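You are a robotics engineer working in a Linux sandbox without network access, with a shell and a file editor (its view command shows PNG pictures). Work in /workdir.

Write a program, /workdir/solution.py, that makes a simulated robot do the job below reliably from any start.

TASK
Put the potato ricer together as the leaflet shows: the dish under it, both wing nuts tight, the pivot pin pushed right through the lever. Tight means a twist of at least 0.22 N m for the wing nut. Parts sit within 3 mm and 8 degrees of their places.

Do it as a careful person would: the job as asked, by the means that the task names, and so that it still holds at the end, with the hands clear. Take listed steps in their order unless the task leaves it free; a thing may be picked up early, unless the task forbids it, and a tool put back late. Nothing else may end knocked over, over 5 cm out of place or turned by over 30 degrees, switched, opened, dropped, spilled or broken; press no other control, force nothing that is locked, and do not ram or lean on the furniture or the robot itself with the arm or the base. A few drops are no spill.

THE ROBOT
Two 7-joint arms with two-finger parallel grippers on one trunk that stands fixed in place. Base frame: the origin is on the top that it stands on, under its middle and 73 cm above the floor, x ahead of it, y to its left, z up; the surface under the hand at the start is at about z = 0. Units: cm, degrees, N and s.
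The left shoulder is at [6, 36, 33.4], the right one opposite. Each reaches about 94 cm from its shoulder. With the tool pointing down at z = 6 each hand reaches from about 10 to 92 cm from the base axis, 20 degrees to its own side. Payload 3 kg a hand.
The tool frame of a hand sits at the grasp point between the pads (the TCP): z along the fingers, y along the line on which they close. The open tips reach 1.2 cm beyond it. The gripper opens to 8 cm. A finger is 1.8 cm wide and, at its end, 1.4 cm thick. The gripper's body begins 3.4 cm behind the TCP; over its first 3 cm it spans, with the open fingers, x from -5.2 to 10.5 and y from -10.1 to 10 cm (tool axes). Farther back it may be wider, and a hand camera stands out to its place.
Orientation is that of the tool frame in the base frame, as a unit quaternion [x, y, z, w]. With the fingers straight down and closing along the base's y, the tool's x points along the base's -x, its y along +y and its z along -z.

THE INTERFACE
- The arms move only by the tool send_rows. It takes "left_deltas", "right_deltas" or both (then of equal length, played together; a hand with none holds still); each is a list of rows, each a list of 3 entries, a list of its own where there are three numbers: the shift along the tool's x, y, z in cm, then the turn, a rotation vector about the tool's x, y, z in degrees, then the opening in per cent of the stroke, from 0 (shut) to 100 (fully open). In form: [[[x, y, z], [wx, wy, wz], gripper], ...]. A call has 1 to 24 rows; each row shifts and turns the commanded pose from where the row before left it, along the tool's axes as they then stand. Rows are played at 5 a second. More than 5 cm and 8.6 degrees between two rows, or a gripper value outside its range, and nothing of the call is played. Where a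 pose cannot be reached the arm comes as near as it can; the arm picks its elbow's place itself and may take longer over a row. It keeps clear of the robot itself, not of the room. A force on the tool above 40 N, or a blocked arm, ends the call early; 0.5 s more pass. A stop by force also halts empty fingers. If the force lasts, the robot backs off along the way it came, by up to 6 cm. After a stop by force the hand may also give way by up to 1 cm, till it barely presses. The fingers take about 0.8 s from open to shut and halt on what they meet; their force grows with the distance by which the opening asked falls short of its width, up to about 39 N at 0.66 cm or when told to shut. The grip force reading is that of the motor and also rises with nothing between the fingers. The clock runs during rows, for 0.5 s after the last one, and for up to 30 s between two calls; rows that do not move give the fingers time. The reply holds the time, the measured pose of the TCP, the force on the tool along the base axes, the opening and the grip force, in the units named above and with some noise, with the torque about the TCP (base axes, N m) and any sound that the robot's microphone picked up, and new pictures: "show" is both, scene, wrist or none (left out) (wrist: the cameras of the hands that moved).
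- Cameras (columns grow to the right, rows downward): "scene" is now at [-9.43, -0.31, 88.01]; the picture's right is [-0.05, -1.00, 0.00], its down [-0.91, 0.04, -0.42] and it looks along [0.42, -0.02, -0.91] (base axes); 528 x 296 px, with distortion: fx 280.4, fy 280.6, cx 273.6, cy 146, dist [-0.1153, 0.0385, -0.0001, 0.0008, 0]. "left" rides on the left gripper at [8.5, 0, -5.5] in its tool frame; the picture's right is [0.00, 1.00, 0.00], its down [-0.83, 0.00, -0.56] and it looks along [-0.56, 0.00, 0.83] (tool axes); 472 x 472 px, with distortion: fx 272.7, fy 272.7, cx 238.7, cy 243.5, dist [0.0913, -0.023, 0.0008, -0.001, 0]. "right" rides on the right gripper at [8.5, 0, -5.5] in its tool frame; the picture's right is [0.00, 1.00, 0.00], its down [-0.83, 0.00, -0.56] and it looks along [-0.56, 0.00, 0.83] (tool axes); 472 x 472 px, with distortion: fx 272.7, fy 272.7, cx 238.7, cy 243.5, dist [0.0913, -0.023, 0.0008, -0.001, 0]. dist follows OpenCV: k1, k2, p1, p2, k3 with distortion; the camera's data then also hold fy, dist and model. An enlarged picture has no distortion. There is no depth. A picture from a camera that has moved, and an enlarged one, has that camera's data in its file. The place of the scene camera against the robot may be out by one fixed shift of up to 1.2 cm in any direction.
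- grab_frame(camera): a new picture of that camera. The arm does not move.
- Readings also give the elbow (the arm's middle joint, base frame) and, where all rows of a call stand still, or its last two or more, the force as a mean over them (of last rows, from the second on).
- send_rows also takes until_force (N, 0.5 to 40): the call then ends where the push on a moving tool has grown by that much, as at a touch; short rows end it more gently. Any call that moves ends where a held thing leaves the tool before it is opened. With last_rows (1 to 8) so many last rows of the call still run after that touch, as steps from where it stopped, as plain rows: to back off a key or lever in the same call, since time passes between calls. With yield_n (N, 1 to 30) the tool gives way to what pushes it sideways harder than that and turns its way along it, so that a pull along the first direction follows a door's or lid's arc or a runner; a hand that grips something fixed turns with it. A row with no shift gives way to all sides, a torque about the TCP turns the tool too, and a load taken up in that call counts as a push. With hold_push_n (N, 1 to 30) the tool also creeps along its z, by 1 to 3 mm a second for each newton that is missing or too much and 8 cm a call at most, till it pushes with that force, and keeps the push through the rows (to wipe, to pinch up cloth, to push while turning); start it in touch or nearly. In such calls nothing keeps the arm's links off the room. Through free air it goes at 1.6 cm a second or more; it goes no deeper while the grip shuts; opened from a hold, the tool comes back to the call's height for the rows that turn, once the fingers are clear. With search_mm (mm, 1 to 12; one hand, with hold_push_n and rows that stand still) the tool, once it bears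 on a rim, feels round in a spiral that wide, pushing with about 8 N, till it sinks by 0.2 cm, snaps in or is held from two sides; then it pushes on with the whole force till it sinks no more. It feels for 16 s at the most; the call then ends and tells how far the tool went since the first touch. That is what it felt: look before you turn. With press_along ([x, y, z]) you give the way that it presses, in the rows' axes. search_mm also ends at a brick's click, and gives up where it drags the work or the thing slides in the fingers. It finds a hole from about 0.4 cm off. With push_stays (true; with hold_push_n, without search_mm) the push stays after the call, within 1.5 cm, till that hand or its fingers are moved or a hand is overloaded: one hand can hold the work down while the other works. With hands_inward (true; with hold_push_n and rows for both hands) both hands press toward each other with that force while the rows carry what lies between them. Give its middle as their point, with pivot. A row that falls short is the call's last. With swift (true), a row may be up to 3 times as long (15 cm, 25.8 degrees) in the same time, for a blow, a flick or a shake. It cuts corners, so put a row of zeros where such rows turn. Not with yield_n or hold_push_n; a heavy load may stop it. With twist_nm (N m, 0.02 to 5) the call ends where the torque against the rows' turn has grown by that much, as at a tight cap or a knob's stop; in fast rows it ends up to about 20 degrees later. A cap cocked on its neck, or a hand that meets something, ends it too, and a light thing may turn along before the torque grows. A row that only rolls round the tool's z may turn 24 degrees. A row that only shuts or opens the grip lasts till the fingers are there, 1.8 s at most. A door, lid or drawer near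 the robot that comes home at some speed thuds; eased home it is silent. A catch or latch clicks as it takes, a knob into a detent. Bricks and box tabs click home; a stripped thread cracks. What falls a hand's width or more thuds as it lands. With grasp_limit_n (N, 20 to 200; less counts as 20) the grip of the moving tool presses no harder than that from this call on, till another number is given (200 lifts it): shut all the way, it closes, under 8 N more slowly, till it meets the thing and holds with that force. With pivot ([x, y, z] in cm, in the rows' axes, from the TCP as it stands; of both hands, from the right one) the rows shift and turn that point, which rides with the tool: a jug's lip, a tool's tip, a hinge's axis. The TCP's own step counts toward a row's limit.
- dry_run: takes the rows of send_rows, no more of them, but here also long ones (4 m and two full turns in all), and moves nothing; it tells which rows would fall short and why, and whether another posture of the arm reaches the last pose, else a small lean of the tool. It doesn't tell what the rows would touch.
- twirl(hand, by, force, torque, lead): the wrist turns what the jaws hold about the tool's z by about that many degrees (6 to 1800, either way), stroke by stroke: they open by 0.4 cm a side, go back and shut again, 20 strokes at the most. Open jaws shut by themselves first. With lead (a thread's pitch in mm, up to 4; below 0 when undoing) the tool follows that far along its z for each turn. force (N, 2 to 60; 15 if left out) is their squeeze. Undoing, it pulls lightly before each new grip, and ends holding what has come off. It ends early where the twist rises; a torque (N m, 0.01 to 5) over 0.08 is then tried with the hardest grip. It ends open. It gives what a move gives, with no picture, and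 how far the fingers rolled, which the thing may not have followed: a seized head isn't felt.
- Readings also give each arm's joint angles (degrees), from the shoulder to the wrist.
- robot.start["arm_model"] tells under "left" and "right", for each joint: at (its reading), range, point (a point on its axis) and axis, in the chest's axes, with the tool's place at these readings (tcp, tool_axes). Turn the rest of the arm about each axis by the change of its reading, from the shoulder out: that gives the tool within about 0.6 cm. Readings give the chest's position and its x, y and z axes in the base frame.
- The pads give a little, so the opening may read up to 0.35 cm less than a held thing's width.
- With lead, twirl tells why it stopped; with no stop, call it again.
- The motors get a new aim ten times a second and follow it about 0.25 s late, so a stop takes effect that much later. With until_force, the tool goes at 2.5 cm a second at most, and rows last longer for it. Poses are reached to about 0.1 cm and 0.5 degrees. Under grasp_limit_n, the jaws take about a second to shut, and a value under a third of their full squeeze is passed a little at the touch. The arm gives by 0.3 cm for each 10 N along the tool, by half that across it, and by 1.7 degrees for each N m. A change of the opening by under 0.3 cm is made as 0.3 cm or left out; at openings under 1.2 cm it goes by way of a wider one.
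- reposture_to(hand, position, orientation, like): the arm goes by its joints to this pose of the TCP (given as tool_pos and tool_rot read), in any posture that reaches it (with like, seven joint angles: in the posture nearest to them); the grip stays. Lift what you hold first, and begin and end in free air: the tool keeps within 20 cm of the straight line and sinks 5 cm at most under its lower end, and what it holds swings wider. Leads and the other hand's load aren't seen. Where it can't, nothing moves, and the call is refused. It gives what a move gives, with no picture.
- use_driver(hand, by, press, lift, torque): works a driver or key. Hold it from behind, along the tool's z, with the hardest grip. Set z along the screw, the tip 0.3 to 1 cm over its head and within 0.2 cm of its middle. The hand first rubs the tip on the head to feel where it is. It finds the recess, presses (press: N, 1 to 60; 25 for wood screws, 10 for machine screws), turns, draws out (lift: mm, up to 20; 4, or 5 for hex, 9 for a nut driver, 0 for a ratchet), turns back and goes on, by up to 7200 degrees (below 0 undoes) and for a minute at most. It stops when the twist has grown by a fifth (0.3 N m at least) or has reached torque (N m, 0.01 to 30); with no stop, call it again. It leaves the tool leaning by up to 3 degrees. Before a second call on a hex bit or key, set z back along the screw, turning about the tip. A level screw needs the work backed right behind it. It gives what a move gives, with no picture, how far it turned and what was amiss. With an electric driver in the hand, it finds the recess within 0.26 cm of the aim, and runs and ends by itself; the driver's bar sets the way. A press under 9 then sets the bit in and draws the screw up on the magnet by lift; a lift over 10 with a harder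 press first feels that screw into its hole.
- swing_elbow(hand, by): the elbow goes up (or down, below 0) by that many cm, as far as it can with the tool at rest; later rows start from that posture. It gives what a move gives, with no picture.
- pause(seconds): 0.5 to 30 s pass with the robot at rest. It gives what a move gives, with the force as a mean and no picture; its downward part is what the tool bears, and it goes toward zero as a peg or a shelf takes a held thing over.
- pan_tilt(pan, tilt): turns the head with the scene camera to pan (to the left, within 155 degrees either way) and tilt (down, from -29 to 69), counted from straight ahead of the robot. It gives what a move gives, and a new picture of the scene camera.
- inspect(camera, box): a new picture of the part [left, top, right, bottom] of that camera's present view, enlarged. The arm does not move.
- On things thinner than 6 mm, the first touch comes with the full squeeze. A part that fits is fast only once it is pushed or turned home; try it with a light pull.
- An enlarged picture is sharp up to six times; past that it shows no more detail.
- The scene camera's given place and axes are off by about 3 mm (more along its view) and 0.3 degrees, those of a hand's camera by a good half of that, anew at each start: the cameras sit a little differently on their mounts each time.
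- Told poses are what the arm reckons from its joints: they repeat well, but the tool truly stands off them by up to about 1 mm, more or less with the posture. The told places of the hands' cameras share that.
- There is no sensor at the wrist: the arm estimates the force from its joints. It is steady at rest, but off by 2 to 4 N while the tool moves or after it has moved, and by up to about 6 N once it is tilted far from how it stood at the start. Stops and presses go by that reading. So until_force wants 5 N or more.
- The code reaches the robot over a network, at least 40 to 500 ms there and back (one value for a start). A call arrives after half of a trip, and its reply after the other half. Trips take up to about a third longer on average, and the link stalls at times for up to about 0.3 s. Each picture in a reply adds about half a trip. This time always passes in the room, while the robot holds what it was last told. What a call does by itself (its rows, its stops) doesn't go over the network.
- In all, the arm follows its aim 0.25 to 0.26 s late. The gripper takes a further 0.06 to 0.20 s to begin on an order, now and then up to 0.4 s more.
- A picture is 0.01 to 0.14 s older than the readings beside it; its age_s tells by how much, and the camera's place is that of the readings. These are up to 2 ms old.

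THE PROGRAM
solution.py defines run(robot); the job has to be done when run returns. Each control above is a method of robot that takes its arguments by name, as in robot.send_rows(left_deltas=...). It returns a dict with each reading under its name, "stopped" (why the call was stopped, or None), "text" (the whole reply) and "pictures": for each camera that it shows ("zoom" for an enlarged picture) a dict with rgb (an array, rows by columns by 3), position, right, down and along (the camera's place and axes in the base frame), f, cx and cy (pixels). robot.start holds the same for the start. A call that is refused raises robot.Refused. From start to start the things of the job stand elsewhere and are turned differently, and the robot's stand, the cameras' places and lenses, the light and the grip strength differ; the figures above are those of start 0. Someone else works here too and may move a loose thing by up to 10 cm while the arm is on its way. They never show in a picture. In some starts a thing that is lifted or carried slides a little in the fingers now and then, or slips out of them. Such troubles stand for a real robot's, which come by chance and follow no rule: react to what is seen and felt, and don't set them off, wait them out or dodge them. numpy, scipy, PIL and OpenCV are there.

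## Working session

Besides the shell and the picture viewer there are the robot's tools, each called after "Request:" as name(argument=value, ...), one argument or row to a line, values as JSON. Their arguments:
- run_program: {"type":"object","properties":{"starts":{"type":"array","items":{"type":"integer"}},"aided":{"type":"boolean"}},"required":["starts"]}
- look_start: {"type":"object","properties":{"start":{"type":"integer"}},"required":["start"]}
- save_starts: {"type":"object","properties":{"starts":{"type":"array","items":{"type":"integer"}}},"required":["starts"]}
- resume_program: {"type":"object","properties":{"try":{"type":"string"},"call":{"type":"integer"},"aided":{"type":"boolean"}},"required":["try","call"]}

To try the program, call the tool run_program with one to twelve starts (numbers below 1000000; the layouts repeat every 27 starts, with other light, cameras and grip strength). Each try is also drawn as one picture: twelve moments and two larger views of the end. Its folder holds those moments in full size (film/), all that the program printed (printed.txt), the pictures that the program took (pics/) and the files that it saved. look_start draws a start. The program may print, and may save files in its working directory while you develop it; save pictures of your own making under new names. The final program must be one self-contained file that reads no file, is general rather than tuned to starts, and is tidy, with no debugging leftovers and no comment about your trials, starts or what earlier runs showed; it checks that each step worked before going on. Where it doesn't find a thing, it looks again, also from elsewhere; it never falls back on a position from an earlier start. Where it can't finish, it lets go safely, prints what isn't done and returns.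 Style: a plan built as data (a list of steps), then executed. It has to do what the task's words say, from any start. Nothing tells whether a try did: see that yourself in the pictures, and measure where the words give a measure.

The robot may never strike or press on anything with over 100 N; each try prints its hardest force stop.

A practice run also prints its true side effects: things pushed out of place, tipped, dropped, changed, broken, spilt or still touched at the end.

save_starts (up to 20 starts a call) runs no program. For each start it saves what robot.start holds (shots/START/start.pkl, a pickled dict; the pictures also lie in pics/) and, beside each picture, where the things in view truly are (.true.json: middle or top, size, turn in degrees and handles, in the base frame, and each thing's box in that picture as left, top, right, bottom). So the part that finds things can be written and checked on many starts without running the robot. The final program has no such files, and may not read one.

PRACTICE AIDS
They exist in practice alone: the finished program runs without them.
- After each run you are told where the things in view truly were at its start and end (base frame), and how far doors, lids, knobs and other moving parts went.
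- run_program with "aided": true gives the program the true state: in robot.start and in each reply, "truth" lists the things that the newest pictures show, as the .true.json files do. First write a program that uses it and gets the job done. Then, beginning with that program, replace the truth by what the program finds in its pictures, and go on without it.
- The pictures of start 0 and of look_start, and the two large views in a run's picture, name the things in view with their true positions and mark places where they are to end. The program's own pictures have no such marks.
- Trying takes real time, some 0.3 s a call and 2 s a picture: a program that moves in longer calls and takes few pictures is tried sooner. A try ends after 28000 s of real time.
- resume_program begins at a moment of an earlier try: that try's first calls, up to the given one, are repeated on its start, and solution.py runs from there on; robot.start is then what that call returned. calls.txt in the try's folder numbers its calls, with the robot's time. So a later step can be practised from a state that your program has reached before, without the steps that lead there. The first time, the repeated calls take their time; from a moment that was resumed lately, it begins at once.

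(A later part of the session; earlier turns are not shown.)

```bash
cd /workdir && cat dev/src/c_arm.py dev/src/d_space.py
```

```text
# ---------------------------------------------------------------- the arms' geometry

SIDES = ("left", "right")
MIRROR = {"left": np.array([1.0, -1.0, 1.0]), "right": np.ones(3)}
SHOULDER = np.array([6.0, -36.0, 33.4])
UPPER_ARM = np.array([8.25, 0, 31.6])
FOREARM = np.array([-8.25, 0, 38.4])
WRIST = np.array([-8.8, 0, 20.7])
JOINT_LOW = np.array([-164, -99, -164, 6, -164, -33, -209.0])
JOINT_HIGH = np.array([164, 99, 164, 174, 164, 179, 119.0])
FULL_OPENING = 8.0
DOWN = turn(Y, 180)
MOUNT = frame((8.5, 0, -5.5), np.array([[0, 1, 0], [-0.8268, 0, -0.5625], [-0.5625, 0, 0.8268]]).T)

# Balls that cover each link, as (x, y, z, radius) in the link's frame.
LINK_BALLS = [np.array(balls, float) for balls in (
    [(0, 0, -19, 6.5), (0, -1.5, -11, 6.5), (0, 1.5, -11, 6.5), (0, -6.5, -1, 6.7), (0, 6.5, -1, 6.7)],
    [(0, -3, 8, 7), (0, 3, 8, 7), (0, 0, 17, 6.5)],
    [(-5, -2, -7, 7), (-5, 2, -7, 7), (0, -5.5, 0, 6.5), (0, 5.5, 0, 6.5)],
    [(-6, -2, 5, 7), (-6, 2, 5, 7), (-8.25, 0, 14, 6.5)],
    [(0, -2, -17, 6.5), (0, 2, -17, 6.5), (0, -6, -9, 5.5), (0, 6, -9, 5.5), (0, -7, 0, 5.5), (0, 7, 0, 5.5)],
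    [(0, 0, 0, 6), (-8.8, 0, -2, 6), (-8.8, 0, 5, 5.5)],
    [(0, -6, -7, 5.5), (0, 6, -7, 5.5), (0, 0, -7, 6), (8.5, 0, -7, 3), (0, -3.5, -1, 4), (0, 3.5, -1, 4)])]
BALL_RADII = np.vstack(LINK_BALLS)[:, 3]
COLUMN, LIMB, FOREARM_BALLS = slice(0, 8), slice(8, -6), slice(15, -6)
HAND_BOXES = [((-2.1, 2.1), (-10.2, 10.2), (-5, -3.4)), ((-3.2, 3.2), (-10.3, 10.3), (-10.5, -5)),
              ((-5.3, 0), (-1.8, 1.8), (-8, -4.3)), ((7.6, 10.9), (-1.5, 1.5), (-8.2, -4.7)),
              ((3, 8.5), (-1.2, 1.2), (-10, -6.3)), ((-4.5, 4.5), (-4.5, 4.5), (-17, -10.5)),
              ((-2.5, 2.5), (-10, 10), (-15.7, -11.3))]
FINGER_BOXES = [(0.95, 1.45, (-0.7, 1.2)), (1.05, 2.0, (-1.5, -0.7)), (1.1, 2.7, (-3.4, -1.5))]

# Balls that the robot keeps its arms out of: round the head, and round the feet of the arms.
KEEP_OUT = np.array([(-10, 0, 88, 12), (6, -36, 10, 10.5), (6, 36, 10, 10.5)])

# The mast of the head, facing ahead, and the feet of the arms.
FIXTURES = Model(
    [Tube(0, 4.8, 0, 3.2, None), Tube(0, 3.7, 3.2, 8.6, None), block((-10.5, 7.3), (-2.5, 2.5), (8.6, 10.8)),
     block((-1.6, 1.6), (-1.6, 1.6), (0, 55), pose=shift(-0.3, 0, 10.6) @ turn(Y, -9))]
    + [shape for y in (-36, 36) for shape in (
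        Tube(0, 7, 0, 12, None, shift(6, y)), block((-9.5, 11), (y - 9.9, y + 9.9), (0, 2.5)),
        block((-9, 7), (y - 7.5, y + 7.5), (2.5, 9)))])


def finger_boxes(opening):
    return [((-half, half), sorted((side * opening / 2, side * (opening / 2 + thick))), zs)
            for side in (-1, 1) for half, thick, zs in FINGER_BOXES]


def link_frames(joints):
    """Origins and axes of the seven links of a right arm; the last is the tool frame."""
    axes = list(itertools.accumulate(
        (rotation(axis, joints[..., index]) for index, axis in enumerate((Z, Y, Z, Y, Z, Y, Z))), np.matmul))
    elbow = SHOULDER + axes[2] @ UPPER_ARM
    wrist = elbow + axes[3] @ FOREARM
    shoulder = np.broadcast_to(SHOULDER, elbow.shape)
    return [shoulder, shoulder, elbow, elbow, wrist, wrist, wrist + axes[5] @ WRIST], axes


def mirrored(side, pose):
    signs = np.r_[MIRROR[side], 1]
    return pose * signs * signs[:, None]


def tool_pose(side, joints):
    origins, axes = link_frames(joints)
    return mirrored(side, frame(origins[-1], axes[-1]))


def ball_centres(side, joints):
    return MIRROR[side] * np.concatenate(
        [origin[..., None, :] + balls[:, :3] @ np.swapaxes(axes, -1, -2)
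         for origin, axes, balls in zip(*link_frames(joints), LINK_BALLS)], -2)


def joint_margin(joints):
    return np.minimum(joints - JOINT_LOW, JOINT_HIGH - joints).min(-1)


def postures(side, pose, rolls=np.arange(-207.0, 119, 3)):
    """All the postures that reach a pose, sampled over the angle of the last joint."""
    pose = mirrored(side, pose)
    hand = pose[:3, :3] @ rotation(Z, -rolls)
    span = np.einsum("nij,ni->nj", hand, SHOULDER - pose[:3, 3] + hand @ WRIST)
    upper, fore = length(UPPER_ARM), length(FOREARM)
    cosine = (length(span) ** 2 - upper ** 2 - fore ** 2) / (2 * upper * fore)
    bend = np.degrees(np.arccos(cosine.clip(-1, 1)) + np.arctan2(UPPER_ARM[0], UPPER_ARM[2])
                      - np.arctan2(FOREARM[0], FOREARM[2]))
    back = -(FOREARM + UPPER_ARM @ rotation(Y, bend))
    sine = -span[:, 1] / back[:, 0]
    possible = (np.abs(cosine) < 1) & (np.abs(sine) <= 1)
    found = []
    for flip, lean in itertools.product((1, -1), repeat=2):
        cos = flip * np.sqrt(1 - sine.clip(-1, 1) ** 2)
        spin = np.degrees(np.arctan2(sine, cos))
        pitch = np.degrees(np.arctan2(back[:, 0] * cos, back[:, 2]) - np.arctan2(span[:, 0], span[:, 2]))
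        pitch = (pitch + 90) % 360 - 90
        arm = hand @ rotation(Y, -pitch) @ rotation(Z, -spin) @ rotation(Y, -bend)
        first = np.degrees([np.arctan2(lean * arm[:, 1, 2], lean * arm[:, 0, 2]),
                            lean * np.arccos(arm[:, 2, 2].clip(-1, 1)),
                            np.arctan2(lean * arm[:, 2, 1], -lean * arm[:, 2, 0])])
        found.append(np.c_[first.T, bend, spin, pitch, rolls][possible])
    found = np.vstack(found)
    return found[joint_margin(found) > 0]


# ---------------------------------------------------------------- room to move

REST = np.array([0.3, -71.5, -13.2, 132.7, -6, 132.5, 20.4])
HAND_MARGIN = 0.35
ARM_MARGIN = 1.5
ROUTE_MARGIN = 3.0
JOINT_MARGIN = 7.0
WALL_BEHIND_LEAFLET = 18.0
CLEAR_HEIGHT = 25.0

Way = namedtuple("Way", "cost side poses posture")


def cheapest(options):
    return min(filter(None, options), key=lambda option: option.cost, default=None)


class Thing:
    """A part of the kit, and where it was last seen or put."""

    def __init__(self, name, pose, model=None):
        self.name, self.model, self.pose = name, model or MODELS[name], pose
        self.fitted = self.lost = False

    def at(self, pose):
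        return Thing(self.name, pose, self.model)

    def attitudes(self):
        return attitudes(self.name, self.model)

    def cloud(self):
        return carry(self.pose, self.model.cloud)

    def lookalikes(self):
        return [self.at(self.pose @ change) for change in LOOKALIKES.get(self.name, []) if tilt_of(self.pose) < 20]

    def alike(self, pose):
        """The poses in which the part is placed just as it is in this one."""
        return [pose @ turn(Z, yaw) for yaw in range(0, 360, 360 // (self.model.symmetry or 18))]

    def nearest(self, pose, to):
        """Of the poses that are like this one, the one nearest to another."""
        yaw = yaw_of(inverse(pose) @ to)
        period = 360 / (self.model.symmetry or 3600)
        return pose @ turn(Z, period * round(yaw / period))


class Room:
    """What is known of the table and of the arms. Caution is the share of the usual margins that the arms keep."""

    def __init__(self):
        self.things = []
        self.clutter = self.unusable = np.zeros((0, 3))
        self.joints = {}
        self.mishaps = []
        self.refused = {side: [] for side in SIDES}
        self.caution = 1.0

    def named(self, name):
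        return [thing for thing in self.things if thing.name == name]

    @property
    def stand(self):
        return self.named("stand")[0]

    @property
    def leaflet(self):
        return self.named("leaflet")[0]

    def put(self, thing, pose):
        """Note where a part is, with all that is fitted to it; what was taken for clutter there was the part itself."""
        if thing.name == "stand":
            pose = thing.nearest(pose, thing.pose)
            for each in self.fitted():
                each.pose = pose @ inverse(thing.pose) @ each.pose
        thing.pose, thing.lost = pose, False
        self.clutter = self.clutter[cKDTree(thing.cloud()[:, :2]).query(self.clutter[:, :2])[0] > 2.2]

    def fitted(self):
        return [thing for thing in self.things if thing.fitted]

    def assembly(self):
        """The stand and all that is fitted to it, as one thing."""
        stand = self.stand
        parts = [each.model.moved(inverse(stand.pose) @ each.pose) for each in self.fitted()]
        return Thing("stand", stand.pose, joined([stand.model] + parts)) if parts else stand

    def loose(self):
        return [thing for thing in self.things if thing.name in GRIPS and not thing.fitted]

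    def present(self, *but):
        return [thing for thing in self.things if not thing.lost and thing not in but]

    def wall_gap(self, points):
        """The wall is taken to stand close behind the leaflet."""
        if not self.named("leaflet"):
            return np.full(points.shape[:-1], np.inf)
        return WALL_BEHIND_LEAFLET - carry(inverse(self.leaflet.pose), points)[..., 1]

    def screens(self, eye):
        """Balls that cover what of the arms may hide something from a camera."""
        balls = np.vstack([np.c_[ball_centres(side, self.joints[side]), BALL_RADII] for side in SIDES])
        return balls[length(balls[:, :3] - eye) > balls[:, 3] + 12]


def other(side):
    return SIDES[1 - SIDES.index(side)]


def ball_gap(centres, radii, others, other_radii):
    return (length(centres[..., :, None, :] - others[..., None, :, :]) - radii[:, None] - other_radii).min((-1, -2))


def corners(boxes):
    return np.array([corner for box in boxes for corner in itertools.product(*box)])


def tip_height(pose, opening):
    return carry(pose, corners(finger_boxes(opening)))[:, 2].min()


def box_gap(boxes, points):
    """Distance from each point to the nearest of some axis-parallel boxes."""
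    boxes = np.array(boxes)
    return length(np.maximum(boxes[..., 0] - points[:, None], points[:, None] - boxes[..., 1]).clip(0)).min(1)


class Space:
    """The room that one arm has while the other one rests, or stays where it is."""

    def __init__(self, room, side, skip=(), other_rests=True):
        self.room, self.side = room, side
        self.points = np.vstack([room.clutter, FIXTURES.cloud] + [thing.cloud() for thing in room.present(*skip)])
        self.tree = cKDTree(self.points)
        joints = REST if other_rests else room.joints[other(side)]
        self.balls = np.vstack([KEEP_OUT, np.c_[ball_centres(other(side), joints), BALL_RADII]])

    def point_gap(self, points):
        """Distance of points from the table, the wall and the things."""
        things = self.tree.query(points, distance_upper_bound=16)[0]
        return np.minimum(things, np.minimum(points[..., 2], self.room.wall_gap(points)))

    def hand_gap(self, pose, opening):
        boxes = HAND_BOXES + finger_boxes(opening)
        body = carry(pose, corners(HAND_BOXES))
        near = self.points[self.tree.query_ball_point(carry(pose, -6 * Z), 19)]
        robot = box_gap(boxes, carry(inverse(pose), self.balls[:, :3])) - self.balls[:, 3]
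        return min(box_gap(boxes, carry(inverse(pose), near)).min(initial=5), robot.min() - 0.5,
                   body[:, 2].min(), self.room.wall_gap(body).min(), 5 if tip_height(pose, opening) > 0 else 0)

    def arm_gap(self, joints, whole=False):
        """Room left in each posture for the arm, or for the whole of arm and hand."""
        centres = ball_centres(self.side, joints)
        free, far = (slice(8, None), slice(15, None)) if whole else (LIMB, FOREARM_BALLS)
        room = (self.point_gap(centres[..., free, :]) - BALL_RADII[free]).min(-1)
        robot = ball_gap(centres[..., free, :], BALL_RADII[free], self.balls[:, :3], self.balls[:, 3])
        own = ball_gap(centres[..., far, :], BALL_RADII[far], centres[..., COLUMN, :], BALL_RADII[COLUMN])
        refused = [np.abs(joints - posture).max(-1) / 10 for posture in self.room.refused[self.side]]
        return np.min([room, robot, own + ARM_MARGIN, *refused], 0)

    def own_hand_gap(self, pose, joints):
        """Room between the hand and its own arm's column, in each posture."""
        column = carry(inverse(pose), ball_centres(self.side, joints)[:, COLUMN].reshape(-1, 3))
        return (box_gap(HAND_BOXES, column).reshape(len(joints), -1) - BALL_RADII[COLUMN]).min(1)

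    def follow(self, poses, opening):
        """The best way to go through tool poses in straight lines, or None."""
        chain, margin, hand, caution = [], np.inf, np.inf, self.room.caution
        for pose in poses[::-1]:
            hand = min(hand, self.hand_gap(pose, opening))
            if hand < caution * HAND_MARGIN:
                return None
        for pose in poses:
            found = postures(self.side, pose)
            found = found[joint_margin(found) > caution * JOINT_MARGIN]
            if not len(found):
                return None
            if chain:
                jumps = length(chain[-1][:, None] - found)
                found = found[jumps.argmin(1)]
                size, angle = apart(poses[len(chain) - 1], pose)
                margin = np.where(jumps.min(1) < 20 + 5 * size + 1.5 * angle, margin, 0)
            chain.append(found)
            margin = np.minimum(margin, joint_margin(found))
        elbow = link_frames(chain[0])[0][2][:, 2]
        cost = (np.clip(30 - margin, 0, None) ** 2 / 25 + np.clip(52 - elbow, 0, None) / 2
                + np.abs(chain[0][:, [0, 2, 4]]).sum(1) / 30 + 4 * np.clip(1.5 - hand, 0, None) ** 2)
        cost += np.abs(chain[0] - self.room.joints[self.side]).max(1) / 30 + self.bad_luck(poses[-1])
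        order = [index for index in np.argsort(cost) if margin[index] > caution * JOINT_MARGIN]
        keep = order[:8] + order[8::1 + int(len(order) * caution ** 2 / 16)]
        if not keep:
            return None
        gap = np.min([np.minimum(self.arm_gap(found[keep]), self.own_hand_gap(pose, found[keep]))
                      for pose, found in zip(poses, chain)], 0)
        cost = np.where(gap > caution * ARM_MARGIN, cost[keep] + np.clip(6 - gap, 0, None) ** 2 / 2, np.inf)
        return Way(cost.min(), self.side, poses, chain[0][keep[cost.argmin()]]) if np.isfinite(cost.min()) else None

    def bad_luck(self, pose):
        """An extra cost for a pose like one in which this hand has failed before."""
        return 20 * sum(side == self.side and np.less(apart(pose, failed), (3.5, 25)).all()
                        for side, failed in self.room.mishaps)

    def from_above(self, ends, hover, opening):
        """The best way down to one of some tool poses, by way of a pose that much higher; or None."""
        ways = []
        for end in ends:
            poses = [shift(z=hover) @ end, end]
            way = self.follow(poses, opening)
            if way:
                higher = shift(z=max(hover + 3, CLEAR_HEIGHT - end[2, 3])) @ end
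                ways += [way._replace(cost=way.cost + 5), self.follow([higher] + poses, opening)]
        return cheapest(ways)

    def sweep_gap(self, joints, load):
        """Room left in each posture for the arm, the hand and the points of what it holds; a low hand has less."""
        origins, axes = link_frames(joints)
        gaps = [self.arm_gap(joints, whole=True), ROUTE_MARGIN + (origins[-1][:, 2] - CLEAR_HEIGHT + 3) / 4]
        if len(load):
            held = (origins[-1][:, None] + load * MIRROR[self.side] @ np.swapaxes(axes[-1], 1, 2)) * MIRROR[self.side]
            column, none = ball_centres(self.side, joints)[:, COLUMN], np.zeros(len(load))
            gaps += [self.point_gap(held).min(1), ball_gap(held, none, column, BALL_RADII[COLUMN]),
                     ball_gap(held, none, self.balls[:, :3], self.balls[:, 3])]
        return np.min(gaps, 0)

    def leg_is_clear(self, start, end, load, gaining=False):
        """Whether the joints can go straight from start to end, the tool staying near its own straight line.
        A tight spot may only be left, or come to unless the leg has to gain room."""
        travel = np.abs(end - start).max()
        share = np.linspace(0, 1, 3 + int(travel / 4))
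        joints = start + share[:, None] * (end - start)
        tool = link_frames(joints)[0][-1]
        straying = length(tool - tool[0] - share[:, None] * (tool[-1] - tool[0])).max()
        if straying > 16 or tool[:, 2].min() < min(tool[0, 2], tool[-1, 2]) - (0.6 if len(load) else 3.5):
            return False
        gap = self.sweep_gap(joints, load)
        wanted = np.minimum(gap[0] + share * travel / 15, np.inf if gaining else gap[-1] + (1 - share) * travel / 15)
        return bool((gap >= np.minimum(ROUTE_MARGIN, wanted - 0.3)).all())

    def waypoints(self, start, end):
        """Postures to try on the way between two others: first likely ones, then any."""
        found = [REST]
        for share, rise, pull in itertools.product((0, 0.5, 1), (10, 20), (0, 0.6)):
            joints = start + share * (end - start)
            pose = tool_pose(self.side, joints)
            out = (pose[:3, 3] - SHOULDER * MIRROR[self.side]) * (1, 1, 0)
            options = postures(self.side, frame(unit(out) * (45 - length(out)) * pull + rise * Z) @ pose)
            found += sorted(options, key=lambda each: length(each - joints))[:1]
        chance = np.random.default_rng(len(self.room.mishaps))
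        found += [chance.normal(middle, 30) for _ in range(250) for middle in (start, end, REST)]
        return [start] + [joints.clip(JOINT_LOW + JOINT_MARGIN, JOINT_HIGH - JOINT_MARGIN) for joints in found]

    def grow(self, tree, target, load):
        """Extend the nearest of some paths toward a posture, as far as there is room: the new path."""
        path = tree[length(np.array([each[-1] for each in tree]) - target).argmin()]
        for joints in np.linspace(path[-1], target, 2 + int(np.abs(target - path[-1]).max() / 20))[1:]:
            if not self.leg_is_clear(path[-1], joints, load, gaining=True):
                break
            path = path + [joints]
            tree.append(path)
        return path

    def route(self, start, end, load):
        """The postures by way of which the arm gets from start to end."""
        if self.leg_is_clear(start, end, load):
            return [end]
        trees = [[start]], [[end]]
        for target, (first, second) in itertools.product(self.waypoints(start, end), (trees[::-1], trees)):
            there = self.grow(first, target, load)
            back = self.grow(second, there[-1], load)
            if np.allclose(there[-1], back[-1]):
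                path, route = (there + back[-2::-1])[::1 if first is trees[0] else -1], []
                while len(path) > 1:
                    reachable = (index for index in range(len(path) - 1, 1, -1)
                                 if self.leg_is_clear(path[0], path[index], load))
                    path = path[next(reachable, 1):]
                    route.append(path[0])
                return route
        raise NoRoom(f"no free way for the {self.side} arm")
```

```bash
cd /workdir && cat dev/src/g_robot.py dev/src/h_eyes.py
```

```text
# ---------------------------------------------------------------- the robot

class Body:
    """The link to the robot, with its latest readings."""

    def __init__(self, robot, room):
        self.robot, self.room = robot, room
        self.readings = {}
        self.note(robot.start)
        self.lenses = dict(robot.start["pictures"])

    def note(self, reply):
        self.readings.update(reply)
        self.room.joints = {side: np.array(self.readings[side + "_joint angles"]) for side in SIDES}

    def call(self, control, **arguments):
        try:
            reply = getattr(self.robot, control)(**arguments)
        except self.robot.Refused as refusal:
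            raise Refusal(f"{control} was refused: {refusal}") from refusal
        self.note(reply)
        return reply

    def zoom(self, camera, pixels):
        """An enlarged picture of the part of a camera's view that holds these pixels."""
        size = np.array(self.lenses[camera]["rgb"].shape[1::-1])
        low, high = pixels.min(0).clip(0, size), pixels.max(0).clip(0, size)
        span = size * np.clip(((high - low) / size).max(), 1 / 6, 1)
        corner = np.clip((low + high - span) / 2, 0, size - span)
        box = np.r_[corner, corner + span].round().astype(int).tolist()
        return self.call("inspect", camera=camera, box=box)["pictures"]["zoom"]


class Arm:
    """One arm with its gripper and camera."""

    def __init__(self, body, side):
        self.body, self.room, self.side = body, body.room, side
        self.opening = FULL_OPENING
        self.mount = MOUNT
        self.held = self.hold = self.grasp = self.task = None
        self.way_out = 0.0
        self.regrip = False

    def reading(self, name):
        return self.body.readings[f"{self.side}_{name}"]

    @property
    def pose(self):
        return frame(self.reading("tool_pos"), Rotation.from_quat(self.reading("tool_rot")).as_matrix())

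    @property
    def joints(self):
        return self.room.joints[self.side]

    @property
    def width(self):
        return self.reading("gripper_width")

    def row(self, step=np.zeros(6)):
        return [step[:3].tolist(), step[3:].tolist(), 100 * min(1.0, self.opening / FULL_OPENING)]

    def rows(self, start, end, stride):
        size, angle = apart(start, end)
        count = max(1, int(np.ceil(max(size / stride, angle / 8))))
        poses = [between(start, end, index / count) for index in range(count + 1)]
        return [self.row(untwist(inverse(first) @ second)) for first, second in zip(poses, poses[1:])]

    def send(self, rows, **options):
        """Play rows; tells whether they were stopped."""
        for first in range(0, len(rows), 24):
            if self.call("send_rows", **{self.side + "_deltas": rows[first:first + 24]}, **options):
                return True
        return False

    def call(self, control, **arguments):
        """Use a control that moves the arm, minding what it holds; tells whether the move was stopped."""
        stopped, thing = self.body.call(control, **arguments)["stopped"], self.held
        if thing:
            thing.pose = self.pose @ self.hold
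            if self.width < max(0.15, 0.3 * self.grasp.width) or "left the tool" in (stopped or ""):
                self.held, self.task, thing.lost = None, None, True
                raise Slip(f"the {thing.name} slipped out of the {self.side} hand")
        return bool(stopped)

    def attempt(self, *goals, stride=4.0, **options):
        """Go through goals in straight lines; tells whether the tool got there unhindered."""
        poses = [self.pose, *goals]
        stopped = self.send([row for leg in zip(poses, poses[1:]) for row in self.rows(*leg, stride)], **options)
        size, angle = apart(self.pose, goals[-1])
        return not stopped and size < 0.8 and angle < 3

    def move(self, *goals, **options):
        if not self.attempt(*goals, **options):
            raise Trouble(f"the {self.side} hand was held up")

    def grip(self, opening, **options):
        self.opening = opening
        self.send([self.row()], **options)

    def roll(self, angle, stride, lead=0.0, **options):
        """Turn about the tool's z, advancing by lead for each full turn; tells whether that was stopped."""
        count = max(1, int(np.ceil(abs(angle) / stride)))
        return self.send([self.row(np.array([0, 0, lead / 360, 0, 0, 1]) * angle / count)] * count, **options)

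    def swing(self, joints):
        """Go to a posture through free air."""
        self.withdraw()
        if np.abs(joints - self.joints).max() < 1:
            return
        load = carry(self.hold, self.held.model.cloud[::8]) if self.held else np.zeros((0, 3))
        space = Space(self.room, self.side, [self.held], other_rests=False)
        for posture in space.route(self.joints, joints, load):
            self.reposture(posture)

    def reposture(self, joints, halvings=3):
        """Go straight to a posture; in two halves if the robot refuses the whole."""
        pose = tool_pose(self.side, joints)
        try:
            stopped = self.call("reposture_to", hand=self.side, position=pose[:3, 3].tolist(), like=joints.tolist(),
                                orientation=Rotation.from_matrix(pose[:3, :3]).as_quat().tolist())
        except Refusal:
            if not halvings:
                self.room.refused[self.side].append(joints)
                raise
            for posture in ((self.joints + joints) / 2, joints):
                self.reposture(posture, halvings - 1)
        else:
            if stopped or apart(self.pose, pose)[0] > 1.5:
                raise Trouble(f"the {self.side} arm was held up")

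    def enter(self, way, opening):
        """Go along a way from above, all but its last pose."""
        self.task = way.poses[-1]
        self.swing(way.posture)
        self.way_out, self.opening = way.poses[0][2, 3], opening
        self.move(*way.poses[:-1])

    def withdraw(self):
        """Go straight up to where the hand came down from."""
        rise, self.way_out = self.way_out - self.pose[2, 3], 0.0
        if rise > 0.5:
            self.attempt(shift(z=min(rise, 1.5)) @ self.pose, shift(z=rise) @ self.pose, stride=3)

    def rest(self):
        if np.abs(self.joints - REST).max() > 8:
            self.swing(REST)

    def view(self):
        """The whole view of the hand's camera, without a new picture."""
        pose = self.pose @ self.mount
        hand = [block(*box, pose=self.pose) for box in np.add(finger_boxes(self.width) + HAND_BOXES[:1], (-0.1, 0.1))]
        return View(self.body.lenses[self.side], pose, self.room.screens(pose[:3, 3]), hand + FIXTURES.shapes)

    def look(self, points, border=0.0):
        """A picture by the hand's camera, enlarged to these points and a border round them."""
        wide = self.view()
        around = np.vstack([points + border * way for way in (X, -X, Y, -Y)])
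        return View(self.body.zoom(self.side, wide.project(around)), wide.pose, wide.balls, wide.hand)

    def calibrate(self):
        """Find how the camera sits on the hand, from where it shows the pads."""
        self.grip(3.0)
        pads = Model([block((-0.9, 0.9), sorted((side * (self.width / 2 + inner), side * (self.width / 2 + outer))),
                            (-0.6, 0.92), "black")
                      for side in (-1, 1) for inner, outer in ((0.02, 0.95), (0.95, 1.42))])
        thing = Thing("pads", self.pose, pads)
        view = self.look(thing.cloud(), 0.7)
        view.hand = ()
        score, pose = fit(view, thing, [], (0.7, 0.7, 0.7, 0), np.array([1, 1, 1, 1e-3, 1e-3, 1e-3]))
        self.mount = inverse(pose) @ self.pose @ self.mount
        print("mount", self.side, (self.mount - MOUNT)[:3, 3], round(score, 2))  # DEBUG


# ---------------------------------------------------------------- looking

KIT = ["dish", "bridge", "cradle", "lever", "pin", "sieve", "barrel", "plunger", "spacer", "spacer", "nut", "nut"]
TABLE = ((-8, -85), (90, 85))
LOOKOUTS = [(16, 58), (42, 48), (14, 0), (42, 0), (42, -48), (16, -58)]
LOOKOUT_HEIGHT = 42.0
CLOSE_LOOK_HEIGHT = 30.0
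HEAD_TILT = 64
LEAST_FROM_AFAR = {"leaflet": 0.25, "pin": 0.12, "nut": 0.14}
CLEAR_MATCH = 0.5
FAIR_MATCH = 0.3
POOR_MATCH = 0.2
ON_STAND = np.array([0.4, 0.4, 0.1, 0.2, 0.2, 1.5])
PERCHED = np.array([0.6, 0.6, 0.6, 6, 6, 6])

# How a part may turn as the fingers shut on it and take its weight.
SETTLING = {"cradle": dict(yaws=range(-8, 9, 2), leans=(-1.5, 0, 1.5)), "nut": dict(yaws=range(-16, 17, 4))}

# How far a part that sits in its place may seem to be shifted along its axes and turned about them.
SNUG = (0.4, 0.4, 0.4, 4.5, 4.5, 4)
PLAY = {"bridge": (0.4, 0.4, 0.4, 13, 4, 4), "nut": (0.4, 0.4, 0.4, 5, 5, 8), "lever": (0.3, 1.3, 0.1, 1, 4, 2)}


class Eyes:
    """Keeps the places of the things up to date."""

    def __init__(self, body, arms):
        self.body, self.room, self.arms = body, body.room, arms
        self.mistaken = []

    def mosaic(self, camera, wide, low, high):
        """A plan view of a rectangle of the table, put together from enlarged pictures."""
        pixels = wide.project(grid(*zip(low, high), [0]))
        first, last = pixels.min(0).clip(0, wide.size), pixels.max(0).clip(0, wide.size)
        span = wide.size * wide.focus[0] / (480 + 4.2 * wide.eye[2])
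        counts = np.ceil((last - first) / span / 0.95).clip(1).astype(int)
        corners = grid(*(np.linspace(*each) for each in zip(first, last - span, counts)))
        tiles = [View(self.body.zoom(camera, np.array([corner, corner + span])), wide.pose, wide.balls, wide.hand)
                 for corner in corners]
        return plan_view(tiles, low, high, 9)

    def overview(self):
        """The table as the head's camera sees it."""
        for arm in self.arms.values():
            arm.rest()
        picture = self.body.lenses["scene"] = self.body.call("pan_tilt", pan=0, tilt=HEAD_TILT)["pictures"]["scene"]
        wide = View(picture, balls=self.room.screens(np.array(picture["position"])), hand=FIXTURES.shapes)
        return self.mosaic("scene", wide, *TABLE)

    def overlook(self, x, y, height):
        """Bring a hand's camera to look at a spot of the table from a height: the arm, or None."""
        target, options = np.array([x, y, 0]), []
        middle = target + (np.clip(32 - x, -14, 16), 0, height)
        for side in (side for side in SIDES if not self.arms[side].held):
            space = Space(self.room, side)
            for eye, yaw in itertools.product(middle + grid((-5, 5), (-10, 0, 10), [0]), range(0, 360, 30)):
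                along = unit(target - eye)
                right = unit(np.cross(along, rotation(Z, yaw) @ X))
                camera = frame(eye, np.array([right, np.cross(along, right), along]).T)
                options.append(space.follow([camera @ inverse(MOUNT)], FULL_OPENING))
        way = cheapest(options)
        if way is None:
            return None
        arm = self.arms[way.side]
        self.arms[other(arm.side)].rest()
        arm.swing(way.posture)
        if arm.opening < FULL_OPENING:
            arm.grip(FULL_OPENING)
        return arm

    def lookout(self, x, y):
        """The table round a spot as a hand's camera sees it from high up: a list of one view, or of none."""
        arm = self.overlook(x, y, LOOKOUT_HEIGHT)
        return [self.mosaic(arm.side, arm.view(), (x - 25, y - 30), (x + 25, y + 30))] if arm else []

    def recognise(self, views, thing, known, ways, spread):
        """Where the views show a part that is more likely within some spread of its present pose; or None."""
        def likelihood(pose):
            errors = sum(thing.name == name and length(pose[:2, 3] - spot) < 2 for name, spot in self.mistaken)
            return 0.6 ** errors / (1 + max(0, length((pose - thing.pose)[:2, 3]) / spread - 1) ** 2)

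        score, pose = identify(views, thing, known, ways, likelihood)
        return pose if score > LEAST_FROM_AFAR.get(thing.name, 0.17) else None

    def add(self, views, name, near, spread):
        thing = Thing(name, near)
        thing.pose = self.recognise(views, thing, self.room.present(), thing.attitudes()[:1], spread)
        if thing.pose is not None:
            self.room.things.append(thing)
        return thing.pose is not None

    def survey(self):
        """Find the leaflet, the kit and the free places on the table."""
        self.room.things = []
        views = [self.overview()]
        if not (self.add(views, "stand", shift(30), 100) and self.add(views, "leaflet", self.room.stand.pose, 50)):
            raise Trouble("the stand or the leaflet was not found")
        stand, missing = self.room.stand, KIT
        spots = sorted(LOOKOUTS, key=lambda spot: length(spot - stand.pose[:2, 3]))
        for group in (spots[:4], spots[4:]):
            views += [view for spot in sorted(group, key=LOOKOUTS.index) for view in self.lookout(*spot)]
            stand.pose = confirm(views, stand, self.room.present(stand)).pose
            missing = [name for name in missing if not self.add(views, name, stand.pose, 50)]
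            if not missing:
                self.room.clutter, self.room.unusable = chart(views, self.room.things)
                return
        raise Trouble("not found: " + ", ".join(missing))

    def seek(self, thing):
        """Find a part that is not where it was thought to be; others near it may have moved as well."""
        near, views = thing.pose[:2, 3], []
        whole, parts = (self.room.assembly(), self.room.fitted()) if thing.name == "stand" else (thing, [])
        spots = [near] + sorted(LOOKOUTS, key=lambda spot: length(spot - near))
        for group in (spots[:1], spots[1:2], spots[2:4], spots[4:]):
            views += [view for spot in group for view in self.lookout(*spot)]
            for each in self.room.loose():
                if each is not thing and not each.lost and not self.is_held(each) and views:
                    self.review(views, each)
            pose = self.recognise(views, whole, self.room.present(thing, *parts), whole.attitudes(), 30)
            if pose is not None:
                self.room.put(thing, pose)
                arm = None if parts else self.overlook(*pose[:2, 3], CLOSE_LOOK_HEIGHT)
                if arm is None or self.locate(arm, thing):
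                    return
        raise Trouble(f"the {thing.name} was not found")

    def doubt(self, thing):
        """Take a part for lost, and its last place for less likely."""
        self.mistaken.append((thing.name, thing.pose[:2, 3]))
        thing.lost = True

    def is_held(self, thing):
        return any(arm.held is thing for arm in self.arms.values())

    def review(self, views, thing):
        """Follow a part that has been pushed, if its place is in plain view and empty."""
        known = self.room.present(thing)
        if max(view.shows(thing.cloud(), known).mean() for view in views) > 0.9 and confirm(views, thing, known).score < 0.1:
            pose = self.recognise(views, thing, known, thing.attitudes(), 10)
            if pose is not None:
                self.room.put(thing, pose)

    def locate(self, arm, thing):
        """Find a part exactly, from close above where it was thought to be; tells whether it is there."""
        view, others = arm.look(thing.cloud(), 2.5), self.room.present(thing)
        if thing.cloud()[:, 2].min() > 1:
            match = fit(view, thing, others, (0.7, 0.7, 0.7, 0), PERCHED)
        else:
            match = fit_resting(view, thing, others, 1.5, 10)
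            if match.score < CLEAR_MATCH:
                middle = carry(thing.pose, thing.model.middle)
                starts = turned_starts(thing, middle, thing.attitudes()) if thing.name in ("nut", "pin") else [
                    thing.at(frame(middle) @ turn(Z, yaw) @ frame(-middle) @ thing.pose) for yaw in (-25, 25)]
                match = best([match] + [fit_resting(view, each, others, 1.5, 19) for each in starts])
            match = best([match] + [fit_resting(view, each, others, 0.7, 10) for each in thing.at(match.pose).lookalikes()])
        if match.score < FAIR_MATCH:
            print("not located", thing.name, round(match.score, 2))  # DEBUG
            self.doubt(thing)
            return False
        self.room.put(thing, match.pose)
        note("located", thing, match.score)  # DEBUG
        return True

    def still_there(self, arm, thing):
        """Whether a part has stayed where it was while the fingers came down round it."""
        view, others = arm.look(thing.cloud(), 1.2), self.room.present(thing)
        match = fit(view, thing, others, (0.4, 0.4, 0.4, 0), PERCHED / 3, certain=True)
        print("there", thing.name, untwist(inverse(thing.pose) @ match.pose), round(match.score, 2), mark())  # DEBUG
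        return match.score > POOR_MATCH

    def gauge_hold(self, arm):
        """Measure how the held part sits in the fingers; tells whether that is much as it was thought.
        The lever is left out: the camera has it edge on."""
        thing, before = arm.held, arm.hold
        if thing.name == "lever":
            return True
        view, others = arm.look(thing.cloud(), 1.2), self.room.present(thing)
        match = fit_held(view, thing, others, arm.pose, (0.06, 0.7), **SETTLING.get(thing.name, {}))
        slid = fit_held(view, thing.at(match.pose), others, arm.pose, (0.7, 0.7))
        match = slid if slid.score > 1.06 * match.score else match
        if match.score < FAIR_MATCH:
            slid = fit_held(view, thing, others, arm.pose, (1.4, 1.4), rolls=range(-48, 49, 12))
            match = slid if slid.score > 1.2 * match.score + 0.08 else match
        print("hold", thing.name, untwist(inverse(arm.pose) @ match.pose @ inverse(before)), round(match.score, 2))  # DEBUG
        if match.score > 0.1:
            thing.pose, arm.hold = match.pose, inverse(arm.pose) @ match.pose
        note("held", thing, match.score)  # DEBUG
        return np.less(apart(inverse(before), inverse(arm.hold)), (0.5, 4)).all()

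    def gauge_stand(self, arm, guide, seat):
        """Correct the place of the stand, and of all that is on it, by a guide that has its seat on it.
        If the guide does not show well, make sure at least that the whole has not been moved."""
        stand = self.room.stand
        thing = Thing(guide, stand.pose @ seat)
        others = [each for each in self.room.present(stand) if each.name != guide]
        match = fit(arm.look(thing.cloud(), 1.5), thing, others, (0.7, 0.7, 0, 2 * bool(thing.model.symmetry)), ON_STAND)
        print("guide", guide, untwist(inverse(thing.pose) @ match.pose), round(match.score, 2))  # DEBUG
        if match.score < FAIR_MATCH:
            thing, others = self.room.assembly(), self.room.present(stand, *self.room.fitted())
            view = arm.look(thing.cloud(), 1.5)
            match = best(fit(view, thing, others, size * np.array([1, 1, 0, 4]), ON_STAND * (size, size, 1, 1, 1, size), True)
                         for size in (0.5, 2.5))
            print("whole", untwist(inverse(thing.pose) @ match.pose), round(match.score, 2))  # DEBUG
            if match.score < FAIR_MATCH:
                self.seek(stand)
                raise Trouble("the stand was not seen where it was thought to be")
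            if np.less(apart(thing.pose, match.pose), (0.35, 2)).all():
                return
        self.room.put(stand, level(match.pose) @ inverse(level(thing.pose)) @ stand.pose)
        note("stand", stand, match.score)  # DEBUG

    def gauge_nut(self, arm, nut):
        """Measure where a wing nut sits on its stud, and how it is turned."""
        view, doubt = arm.look(nut.cloud(), 1.2), np.array([0.3, 0.3, 0.5, 0.5, 0.5, 20])
        starts = [nut.at(nut.pose @ turn(Z, yaw)) for yaw in range(0, 180, 30)]
        match = best(fit(view, each, [], (0.5, 0.5, 0.9, 16), doubt) for each in starts)
        print("nut", untwist(inverse(nut.pose) @ match.pose), match.pose[2, 3].round(2), round(match.score, 2))  # DEBUG
        if match.score < FAIR_MATCH:
            self.seek(self.room.stand)
            raise Trouble("the wing nut was not seen on its stud")
        nut.pose = shift(z=match.pose[2, 3]) @ level(match.pose)
        note("nut", nut, match.score)  # DEBUG

    def gauge_lever(self, arm, lever):
        """Measure where the lever lies along its slots."""
        view, doubt = arm.look(lever.cloud(), 1), np.array([0.2, 0.6, 0.02, 0.1, 0.1, 0.5])
        match = fit(view, lever, self.room.present(), (0.2, 1.5, 0, 0), doubt, certain=True)
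        print("lever", untwist(inverse(lever.pose) @ match.pose), round(match.score, 2))  # DEBUG
        if match.score > FAIR_MATCH:
            lever.pose = lever.pose @ shift(y=(inverse(lever.pose) @ match.pose)[1, 3])
        note("lever", lever, match.score)  # DEBUG

    def find_on_stand(self, arm, thing, play, rise):
        """Where a part is that has either slid to its seat, where it has some play, or stopped up to rise above it."""
        view, others = arm.look(np.vstack([thing.cloud(), thing.cloud() + rise * Z]), 1), self.room.present(thing)
        reach, doubt = (*0.8 * play[:3], 0), 0.5 * play
        starts = [thing.at(thing.pose @ turn(X, tilt)) for tilt in spaced(-play[3], play[3], 10)]
        seated = best(fit(view, each, others, reach, doubt) for each in starts)
        print("seat", thing.name, untwist(inverse(thing.pose) @ seated.pose), round(seated.score, 2))  # DEBUG
        if seated.score > CLEAR_MATCH:
            return seated
        starts = [thing.at(shift(z=height) @ thing.pose) for height in spaced(0, rise + 1, 1.5)]
        perched = best(fit(view, each, others, (1, 1, 0.8, 0), PERCHED) for each in starts)
        print("perched", thing.name, untwist(inverse(thing.pose) @ perched.pose), round(perched.score, 2))  # DEBUG
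        return perched if perched.score > 1.3 * seated.score + 0.1 else seated

    def check_seat(self, arm, thing, rise=0.0, least=POOR_MATCH):
        """Make sure that a part that was let go sits in its place, with a second look from higher up if in doubt."""
        play, match = np.array(PLAY.get(thing.name, SNUG)), NO_MATCH
        for lift in (0, 5):
            if lift:
                arm.move(shift(z=lift) @ arm.pose)
            match = best([self.find_on_stand(arm, thing, play, rise), match])
            if match.score > least and np.less(np.abs(untwist(inverse(thing.pose) @ match.pose)), play + 0.2)[:5].all():
                note("seated", thing, match.score)  # DEBUG
                return
        thing.pose, thing.lost = thing.pose if match.score < least else match.pose, match.score < least
        raise Trouble(f"the {thing.name} does not sit in its place")
```

```bash
cd /workdir && cat dev/src/i_hands.py
```

```text
# ---------------------------------------------------------------- carrying

Grasp = namedtuple("Grasp", "cost pose width opening rough", defaults=[False])
Goal = namedtuple("Goal", "poses hover rough", defaults=[False])
Carry = namedtuple("Carry", "cost grasp way")
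TOUCH = 7.0
TIP_GAP = 0.25
PITCHES = (0, -15, 15, -30, 30, -45, 45, -60, 60)
NOWHERE = np.zeros((0, 3))


def off_table(pose, opening, gap=TIP_GAP):
    """A tool pose, raised as far as the fingertips need."""
    return shift(z=max(0, gap - tip_height(pose, opening))) @ pose


@functools.lru_cache(None)
def grasps(name, rough=False):
    """The ways to hold a part, with or without the rough ones, the handiest first."""
    model, found = MODELS[name], []
    for grip in GRIPS[name] + ROUGH_GRIPS.get(name, []) * rough:
        cost, yaw, point, lean, width, opening = grip
        flips = (0,) if model.symmetry != 1 and not any(point[:2]) else (0, 180)
        for flip, pitch in itertools.product(flips, (0,) if name in LEDGES else PITCHES):
            pose = turn(Z, yaw) @ frame(point) @ turn(X, lean) @ DOWN @ turn(Z, flip) @ turn(Y, pitch)
            pose = off_table(pose, opening, LEDGES.get(name, TIP_GAP)) if abs(lean) < 45 else pose
            if box_gap(HAND_BOXES, carry(inverse(pose), model.cloud)).min() > 0.25:
                found.append(Grasp(cost + 2 * (pitch / 15) ** 2, pose, width, opening, grip not in GRIPS[name]))
    return sorted(found, key=lambda grasp: grasp.cost)


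def stances(thing, grasp):
    """The tool poses in which a part can be gripped from above as it lies, each with the part's pose in the hand."""
    found = []
    flips = [np.eye(4)] + [flip for name, flip in FLIPS.items() if name == thing.name]
    for pose in (each for flip in flips for each in thing.alike(thing.pose @ flip)):
        exact = pose @ grasp.pose
        if exact[2, 2] < -0.4 and abs(exact[2, 1]) < 0.42:
            end = off_table(exact, grasp.opening)
            passing = (shift(z=rise) @ end for rise in (0, 1, 2, 3))
            if end[2, 3] < exact[2, 3] + 0.8 and (tilt_of(pose) < 20 or all(
                    box_gap(finger_boxes(grasp.opening), carry(inverse(each), thing.cloud())).min() > 0.1
                    for each in passing)):
                found.append((end, inverse(end) @ pose))
    return found


def delivery(arm, pose):
    """The tool pose that brings the held part to a pose; one that swivels is left to level itself on the table."""
    return off_table(pose @ (arm.grasp.pose if arm.grasp.rough else inverse(arm.hold)), arm.grasp.opening)


def reach_penalty(points, near=36.0, far=68.0):
    """By how much points on the table lie out of easy reach, for each arm."""
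    radii = np.array([length((points - SHOULDER * MIRROR[side])[..., :2]) for side in SIDES])
    return np.clip(near - radii, 0, None) + np.clip(radii - far, 0, None)


class Hands:
    """Picks parts up and puts them down."""

    def __init__(self, room, arms, eyes):
        self.room, self.arms, self.eyes = room, arms, eyes

    def holder(self):
        return next((arm for arm in self.arms.values() if arm.held), None)

    def plan(self, thing, goal, skip=()):
        """The arm, grasp and way down that serve best to take a part and bring it to its goal, if any; or None."""
        spaces = {side: Space(self.room, side, [thing, *skip]) for side in SIDES}
        plan = Carry(np.inf, None, None)
        for grasp, side in itertools.product(grasps(thing.name, goal is None or goal.rough), SIDES):
            if grasp.cost + 2 >= plan.cost:
                break
            ends = [end for end, _ in stances(thing, grasp)]
            hover = 5.5 + max([0] + [thing.cloud()[:, 2].max() - end[2, 3] for end in ends])
            there = spaces[side].from_above(ends, hover, grasp.opening)
            if there and grasp.cost + there.cost < plan.cost:
                back = there._replace(cost=0) if goal is None else spaces[side].from_above(
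                    [pose @ grasp.pose for pose in goal.poses], goal.hover, grasp.opening)
                if back and grasp.cost + there.cost + back.cost < plan.cost:
                    plan = Carry(grasp.cost + there.cost + back.cost, grasp, there)
        print("plan", thing.name, plan.way and plan.way.side, round(plan.cost, 1), plan.grasp and plan.grasp.cost)  # DEBUG
        return plan if plan.way else None

    def start_on(self, way, opening):
        """Bring a hand to hover over the end of a way, with the other one out of its way: the arm."""
        self.arms[other(way.side)].rest()
        self.arms[way.side].enter(way, opening)
        return self.arms[way.side]

    def reach(self, paths, opening, skip):
        """Bring a hand to the start of the best of some paths, each a cost and tool poses: the arm and those poses."""
        spaces = [Space(self.room, side, skip) for side in SIDES]
        ways = [(cost, space.follow(poses, opening)) for space in spaces for cost, poses in paths]
        way = cheapest(way._replace(cost=way.cost + cost) for cost, way in ways if way)
        if way is None:
            raise NoRoom(f"no hand reaches the {skip[0].name}")
        arm = self.start_on(way._replace(poses=way.poses[:2]), opening)
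        arm.task = way.poses[-1]
        return arm, way.poses

    def aim(self, thing, goal):
        """Bring a hand right over a part: the arm, its grasp and its stance; None if there is no way."""
        for _ in range(6):
            if thing.lost:
                self.eyes.seek(thing)
            plan = self.plan(thing, goal)
            if plan is None:
                return None
            grasp, (*_, above, planned) = plan.grasp, plan.way.poses
            arm = self.start_on(plan.way, grasp.opening)
            for end, hold in stances(thing, grasp) if self.eyes.locate(arm, thing) else []:
                poses = [shift(z=above[2, 3] - planned[2, 3]) @ end, end]
                if np.less(apart(planned, end), (2.5, 9)).all() and Space(self.room, arm.side, [thing]).follow(
                        poses, grasp.opening):
                    arm.move(poses[0])
                    return arm, grasp, (end, hold)
        raise Trouble(f"found no way to take the {thing.name}")

    def straddle(self, arm, thing, end):
        arm.task = end
        if not arm.attempt(end, stride=0.5, until_force=10) and arm.pose[2, 3] > end[2, 3] + 0.25:
            raise Trouble(f"the fingers met something on the way to the {thing.name}")

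    def close_on(self, arm, thing, grasp):
        arm.grasp = grasp
        arm.grip(0)
        print("grip", thing.name, arm.width, arm.reading("finger_force"))  # DEBUG
        if abs(arm.width - grasp.width) > min(0.6, 0.6 * grasp.width):
            arm.grip(grasp.opening)
            raise Trouble(f"the fingers did not close properly on the {thing.name}")

    def take(self, thing, goal):
        """Pick a part up so that it can be brought to its goal: the arm that holds it, or None if none can."""
        aimed = self.aim(thing, goal)
        if aimed is None:
            return None
        arm, grasp, (end, hold) = aimed
        self.straddle(arm, thing, end)
        if not self.eyes.still_there(arm, thing):
            raise Trouble(f"the {thing.name} was not seen between the fingers")
        self.close_on(arm, thing, grasp)
        arm.held, arm.hold, arm.regrip = thing, hold, False
        arm.withdraw()
        self.eyes.gauge_hold(arm)
        return arm

    def bring(self, arm, goal):
        """Bring the held part to hover over its goal; tells whether there is a way."""
        for _ in range(3):
            ends = [delivery(arm, pose) for pose in goal.poses]
            way = Space(self.room, arm.side, [arm.held]).from_above(ends, goal.hover, arm.grasp.opening)
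            if way is None:
                return False
            self.start_on(way, 0)
            if arm.grasp.rough or self.eyes.gauge_hold(arm):
                return True
        raise Trouble(f"the {arm.held.name} does not stay still in the fingers")

    def insert(self, arm, end, way, feel):
        """Push the held part gently along a way till the tool is at its end, feeling round for the hole where it is
        stopped, if asked to; tells how far it stayed short."""
        def short():
            return (end - arm.pose)[:3, 3] @ way

        for _ in range(8):
            before = short()
            arm.attempt(frame(-way * before) @ end, frame(way * 0.25) @ end, stride=0.3, until_force=TOUCH)
            print("lower", arm.held.name, round(short(), 2), (arm.pose - end)[:3, 3], arm.reading("wrist_force"), mark())  # DEBUG
            if short() > 0.3 and feel:
                arm.send([arm.row()] * 2, hold_push_n=TOUCH, search_mm=3, press_along=(way @ arm.pose[:3, :3]).tolist())
                print("felt", arm.held.name, round(short(), 2), (arm.pose - end)[:3, 3], arm.reading("wrist_force"), mark())  # DEBUG
                end = frame(way * short()) @ arm.pose
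            if short() < 0.3 or short() > before - 0.3 or feel:
                break
        return short()

    def ease_over(self, arm, meeting):
        """Work the held part down over the shoulders of the posts, which it meets at a tool pose, in small circles.
        Tells whether it has passed both; left hanging on one, it tilts, and would jam further down."""
        circles = [frame(0.13 * rotation(Z, 45 * row) @ X + (0.35 - row / 22) * Z) @ meeting for row in range(24)]
        passed = (arm.attempt(circles[0], stride=0.3, until_force=TOUCH)
                  and arm.attempt(*circles[1:], shift(z=-0.7) @ meeting, until_force=2 * TOUCH))
        print("eased", passed, arm.reading("wrist_force"), mark())  # DEBUG
        return passed and self.eyes.gauge_hold(arm) and tilt_of(arm.held.pose) < 4

    def lower(self, arm, seat, entry, feel=False, shoulder=0.0):
        """Lower the held part to its seat, gently from the height of entry over it on, and past a shoulder at some
        height over it, if any; tells how far it stayed short."""
        end = delivery(arm, arm.held.nearest(seat, arm.held.pose))
        arm.move(shift(z=entry + 0.5) @ end, stride=1)
        if shoulder and not self.ease_over(arm, shift(z=shoulder) @ end):
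            return shoulder
        return self.insert(arm, end, -Z, feel)

    def let_go(self, arm, thing, pose):
        arm.held = None
        self.room.put(thing, thing.nearest(pose, thing.pose))
        arm.grip(arm.grasp.opening)
        arm.move(shift(z=4) @ arm.pose if abs(arm.pose[2, 1]) < 0.5 else arm.pose @ shift(z=-4), stride=1)

    def free_places(self, thing, keep_clear):
        """Upright poses on the table where a part is out of the way and in easy reach, the best first."""
        taken = np.vstack([self.room.unusable, keep_clear, FIXTURES.cloud]
                          + [each.cloud() for each in self.room.present(thing)])
        tree = cKDTree(taken[:, :2])
        spots = grid(np.arange(8.0, 62, 2), np.arange(-70.0, 71, 2), [0])
        spots = spots[(self.room.wall_gap(spots) > 8 + thing.model.radius) & (tree.query(spots[:, :2])[0] > 3)]
        turns = range(0, 360 // thing.model.symmetry, 45) if thing.model.symmetry else [0]
        poses = [flat(x, y, yaw_of(thing.pose) + yaw) for x, y, _ in spots for yaw in turns]
        gaps = np.array([tree.query(carry(pose, thing.model.cloud[::5])[:, :2])[0].min() for pose in poses])
        places = np.array(poses)[:, :3, 3]
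        reach = reach_penalty(places)
        costs = ((reach + reach_penalty(thing.pose[None, :3, 3]) / 2).min(0) + reach.max(0).clip(0, 20) / 4
                 + 2 * np.clip(6 - gaps, 0, None) + length(places - thing.pose[:3, 3]) / 30
                 + np.clip(22 - length(places - self.room.stand.pose[:3, 3]), 0, None) / 2
                 + np.clip(18 + thing.model.radius - places[:, 0], 0, None))
        chosen = []
        for index in np.argsort(costs):
            if gaps[index] > 2.5 and all(max(np.divide(apart(poses[index], each), (6, 60))) > 1 for each in chosen):
                chosen.append(poses[index])
                if len(chosen) == 8:
                    break
        return chosen

    def uncover(self, thing, keep_clear):
        """Move the neighbours that keep the hands from a part."""
        if thing.lost:
            self.eyes.seek(thing)
        near = sorted((each for each in self.room.loose() if each is not thing and not each.lost),
                      key=lambda each: length(each.pose[:3, 3] - thing.pose[:3, 3]))[:4]
        sets = (group for count in range(3) for group in itertools.combinations(near, count))
        for group in sets:
            if self.plan(thing, None, group) and all(self.plan(each, None) for each in group):
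                for each in group:
                    self.put_aside(each, np.vstack([keep_clear, carry(level(thing.pose), circle(10, 0, 2)[:, :3])]))
                return
        if self.room.caution < 1:
            self.eyes.doubt(thing)
        raise NoRoom(f"no hand can get at the {thing.name}")

    def put_aside(self, thing, keep_clear=NOWHERE):
        """Stand a part on a free spot of the table."""
        if not self.holder():
            self.uncover(thing, keep_clear)
        for place in self.free_places(thing, keep_clear):
            goal = Goal(thing.alike(place), 6.0, rough=True)
            arm = self.holder() or self.take(thing, goal)
            if arm and self.bring(arm, goal):
                if self.lower(arm, place, 1.5) < 1.5:
                    self.let_go(arm, thing, place)
                    print("aside", thing.name, place[:2, 3])  # DEBUG
                    return
                arm.withdraw()
        raise NoRoom(f"found no place to put the {thing.name} down")

    def set_down(self, thing):
        """Lower the held part straight down till it rests on something, and let it go."""
        arm = self.holder()
        arm.way_out = arm.pose[2, 3]
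        arm.attempt(shift(z=-thing.cloud()[:, 2].min()) @ arm.pose, stride=0.5, until_force=TOUCH)
        self.let_go(arm, thing, thing.pose)

    def fetch(self, thing, goal):
        """Bring a part to hover over its goal, by way of the table if it takes another grasp: the arm that holds it."""
        for _ in range(3):
            arm = self.holder() or self.take(thing, goal)
            if arm and not arm.grasp.rough and self.bring(arm, goal):
                return arm
            self.put_aside(thing)
        raise NoRoom(f"found no way to bring the {thing.name} to its place")
```

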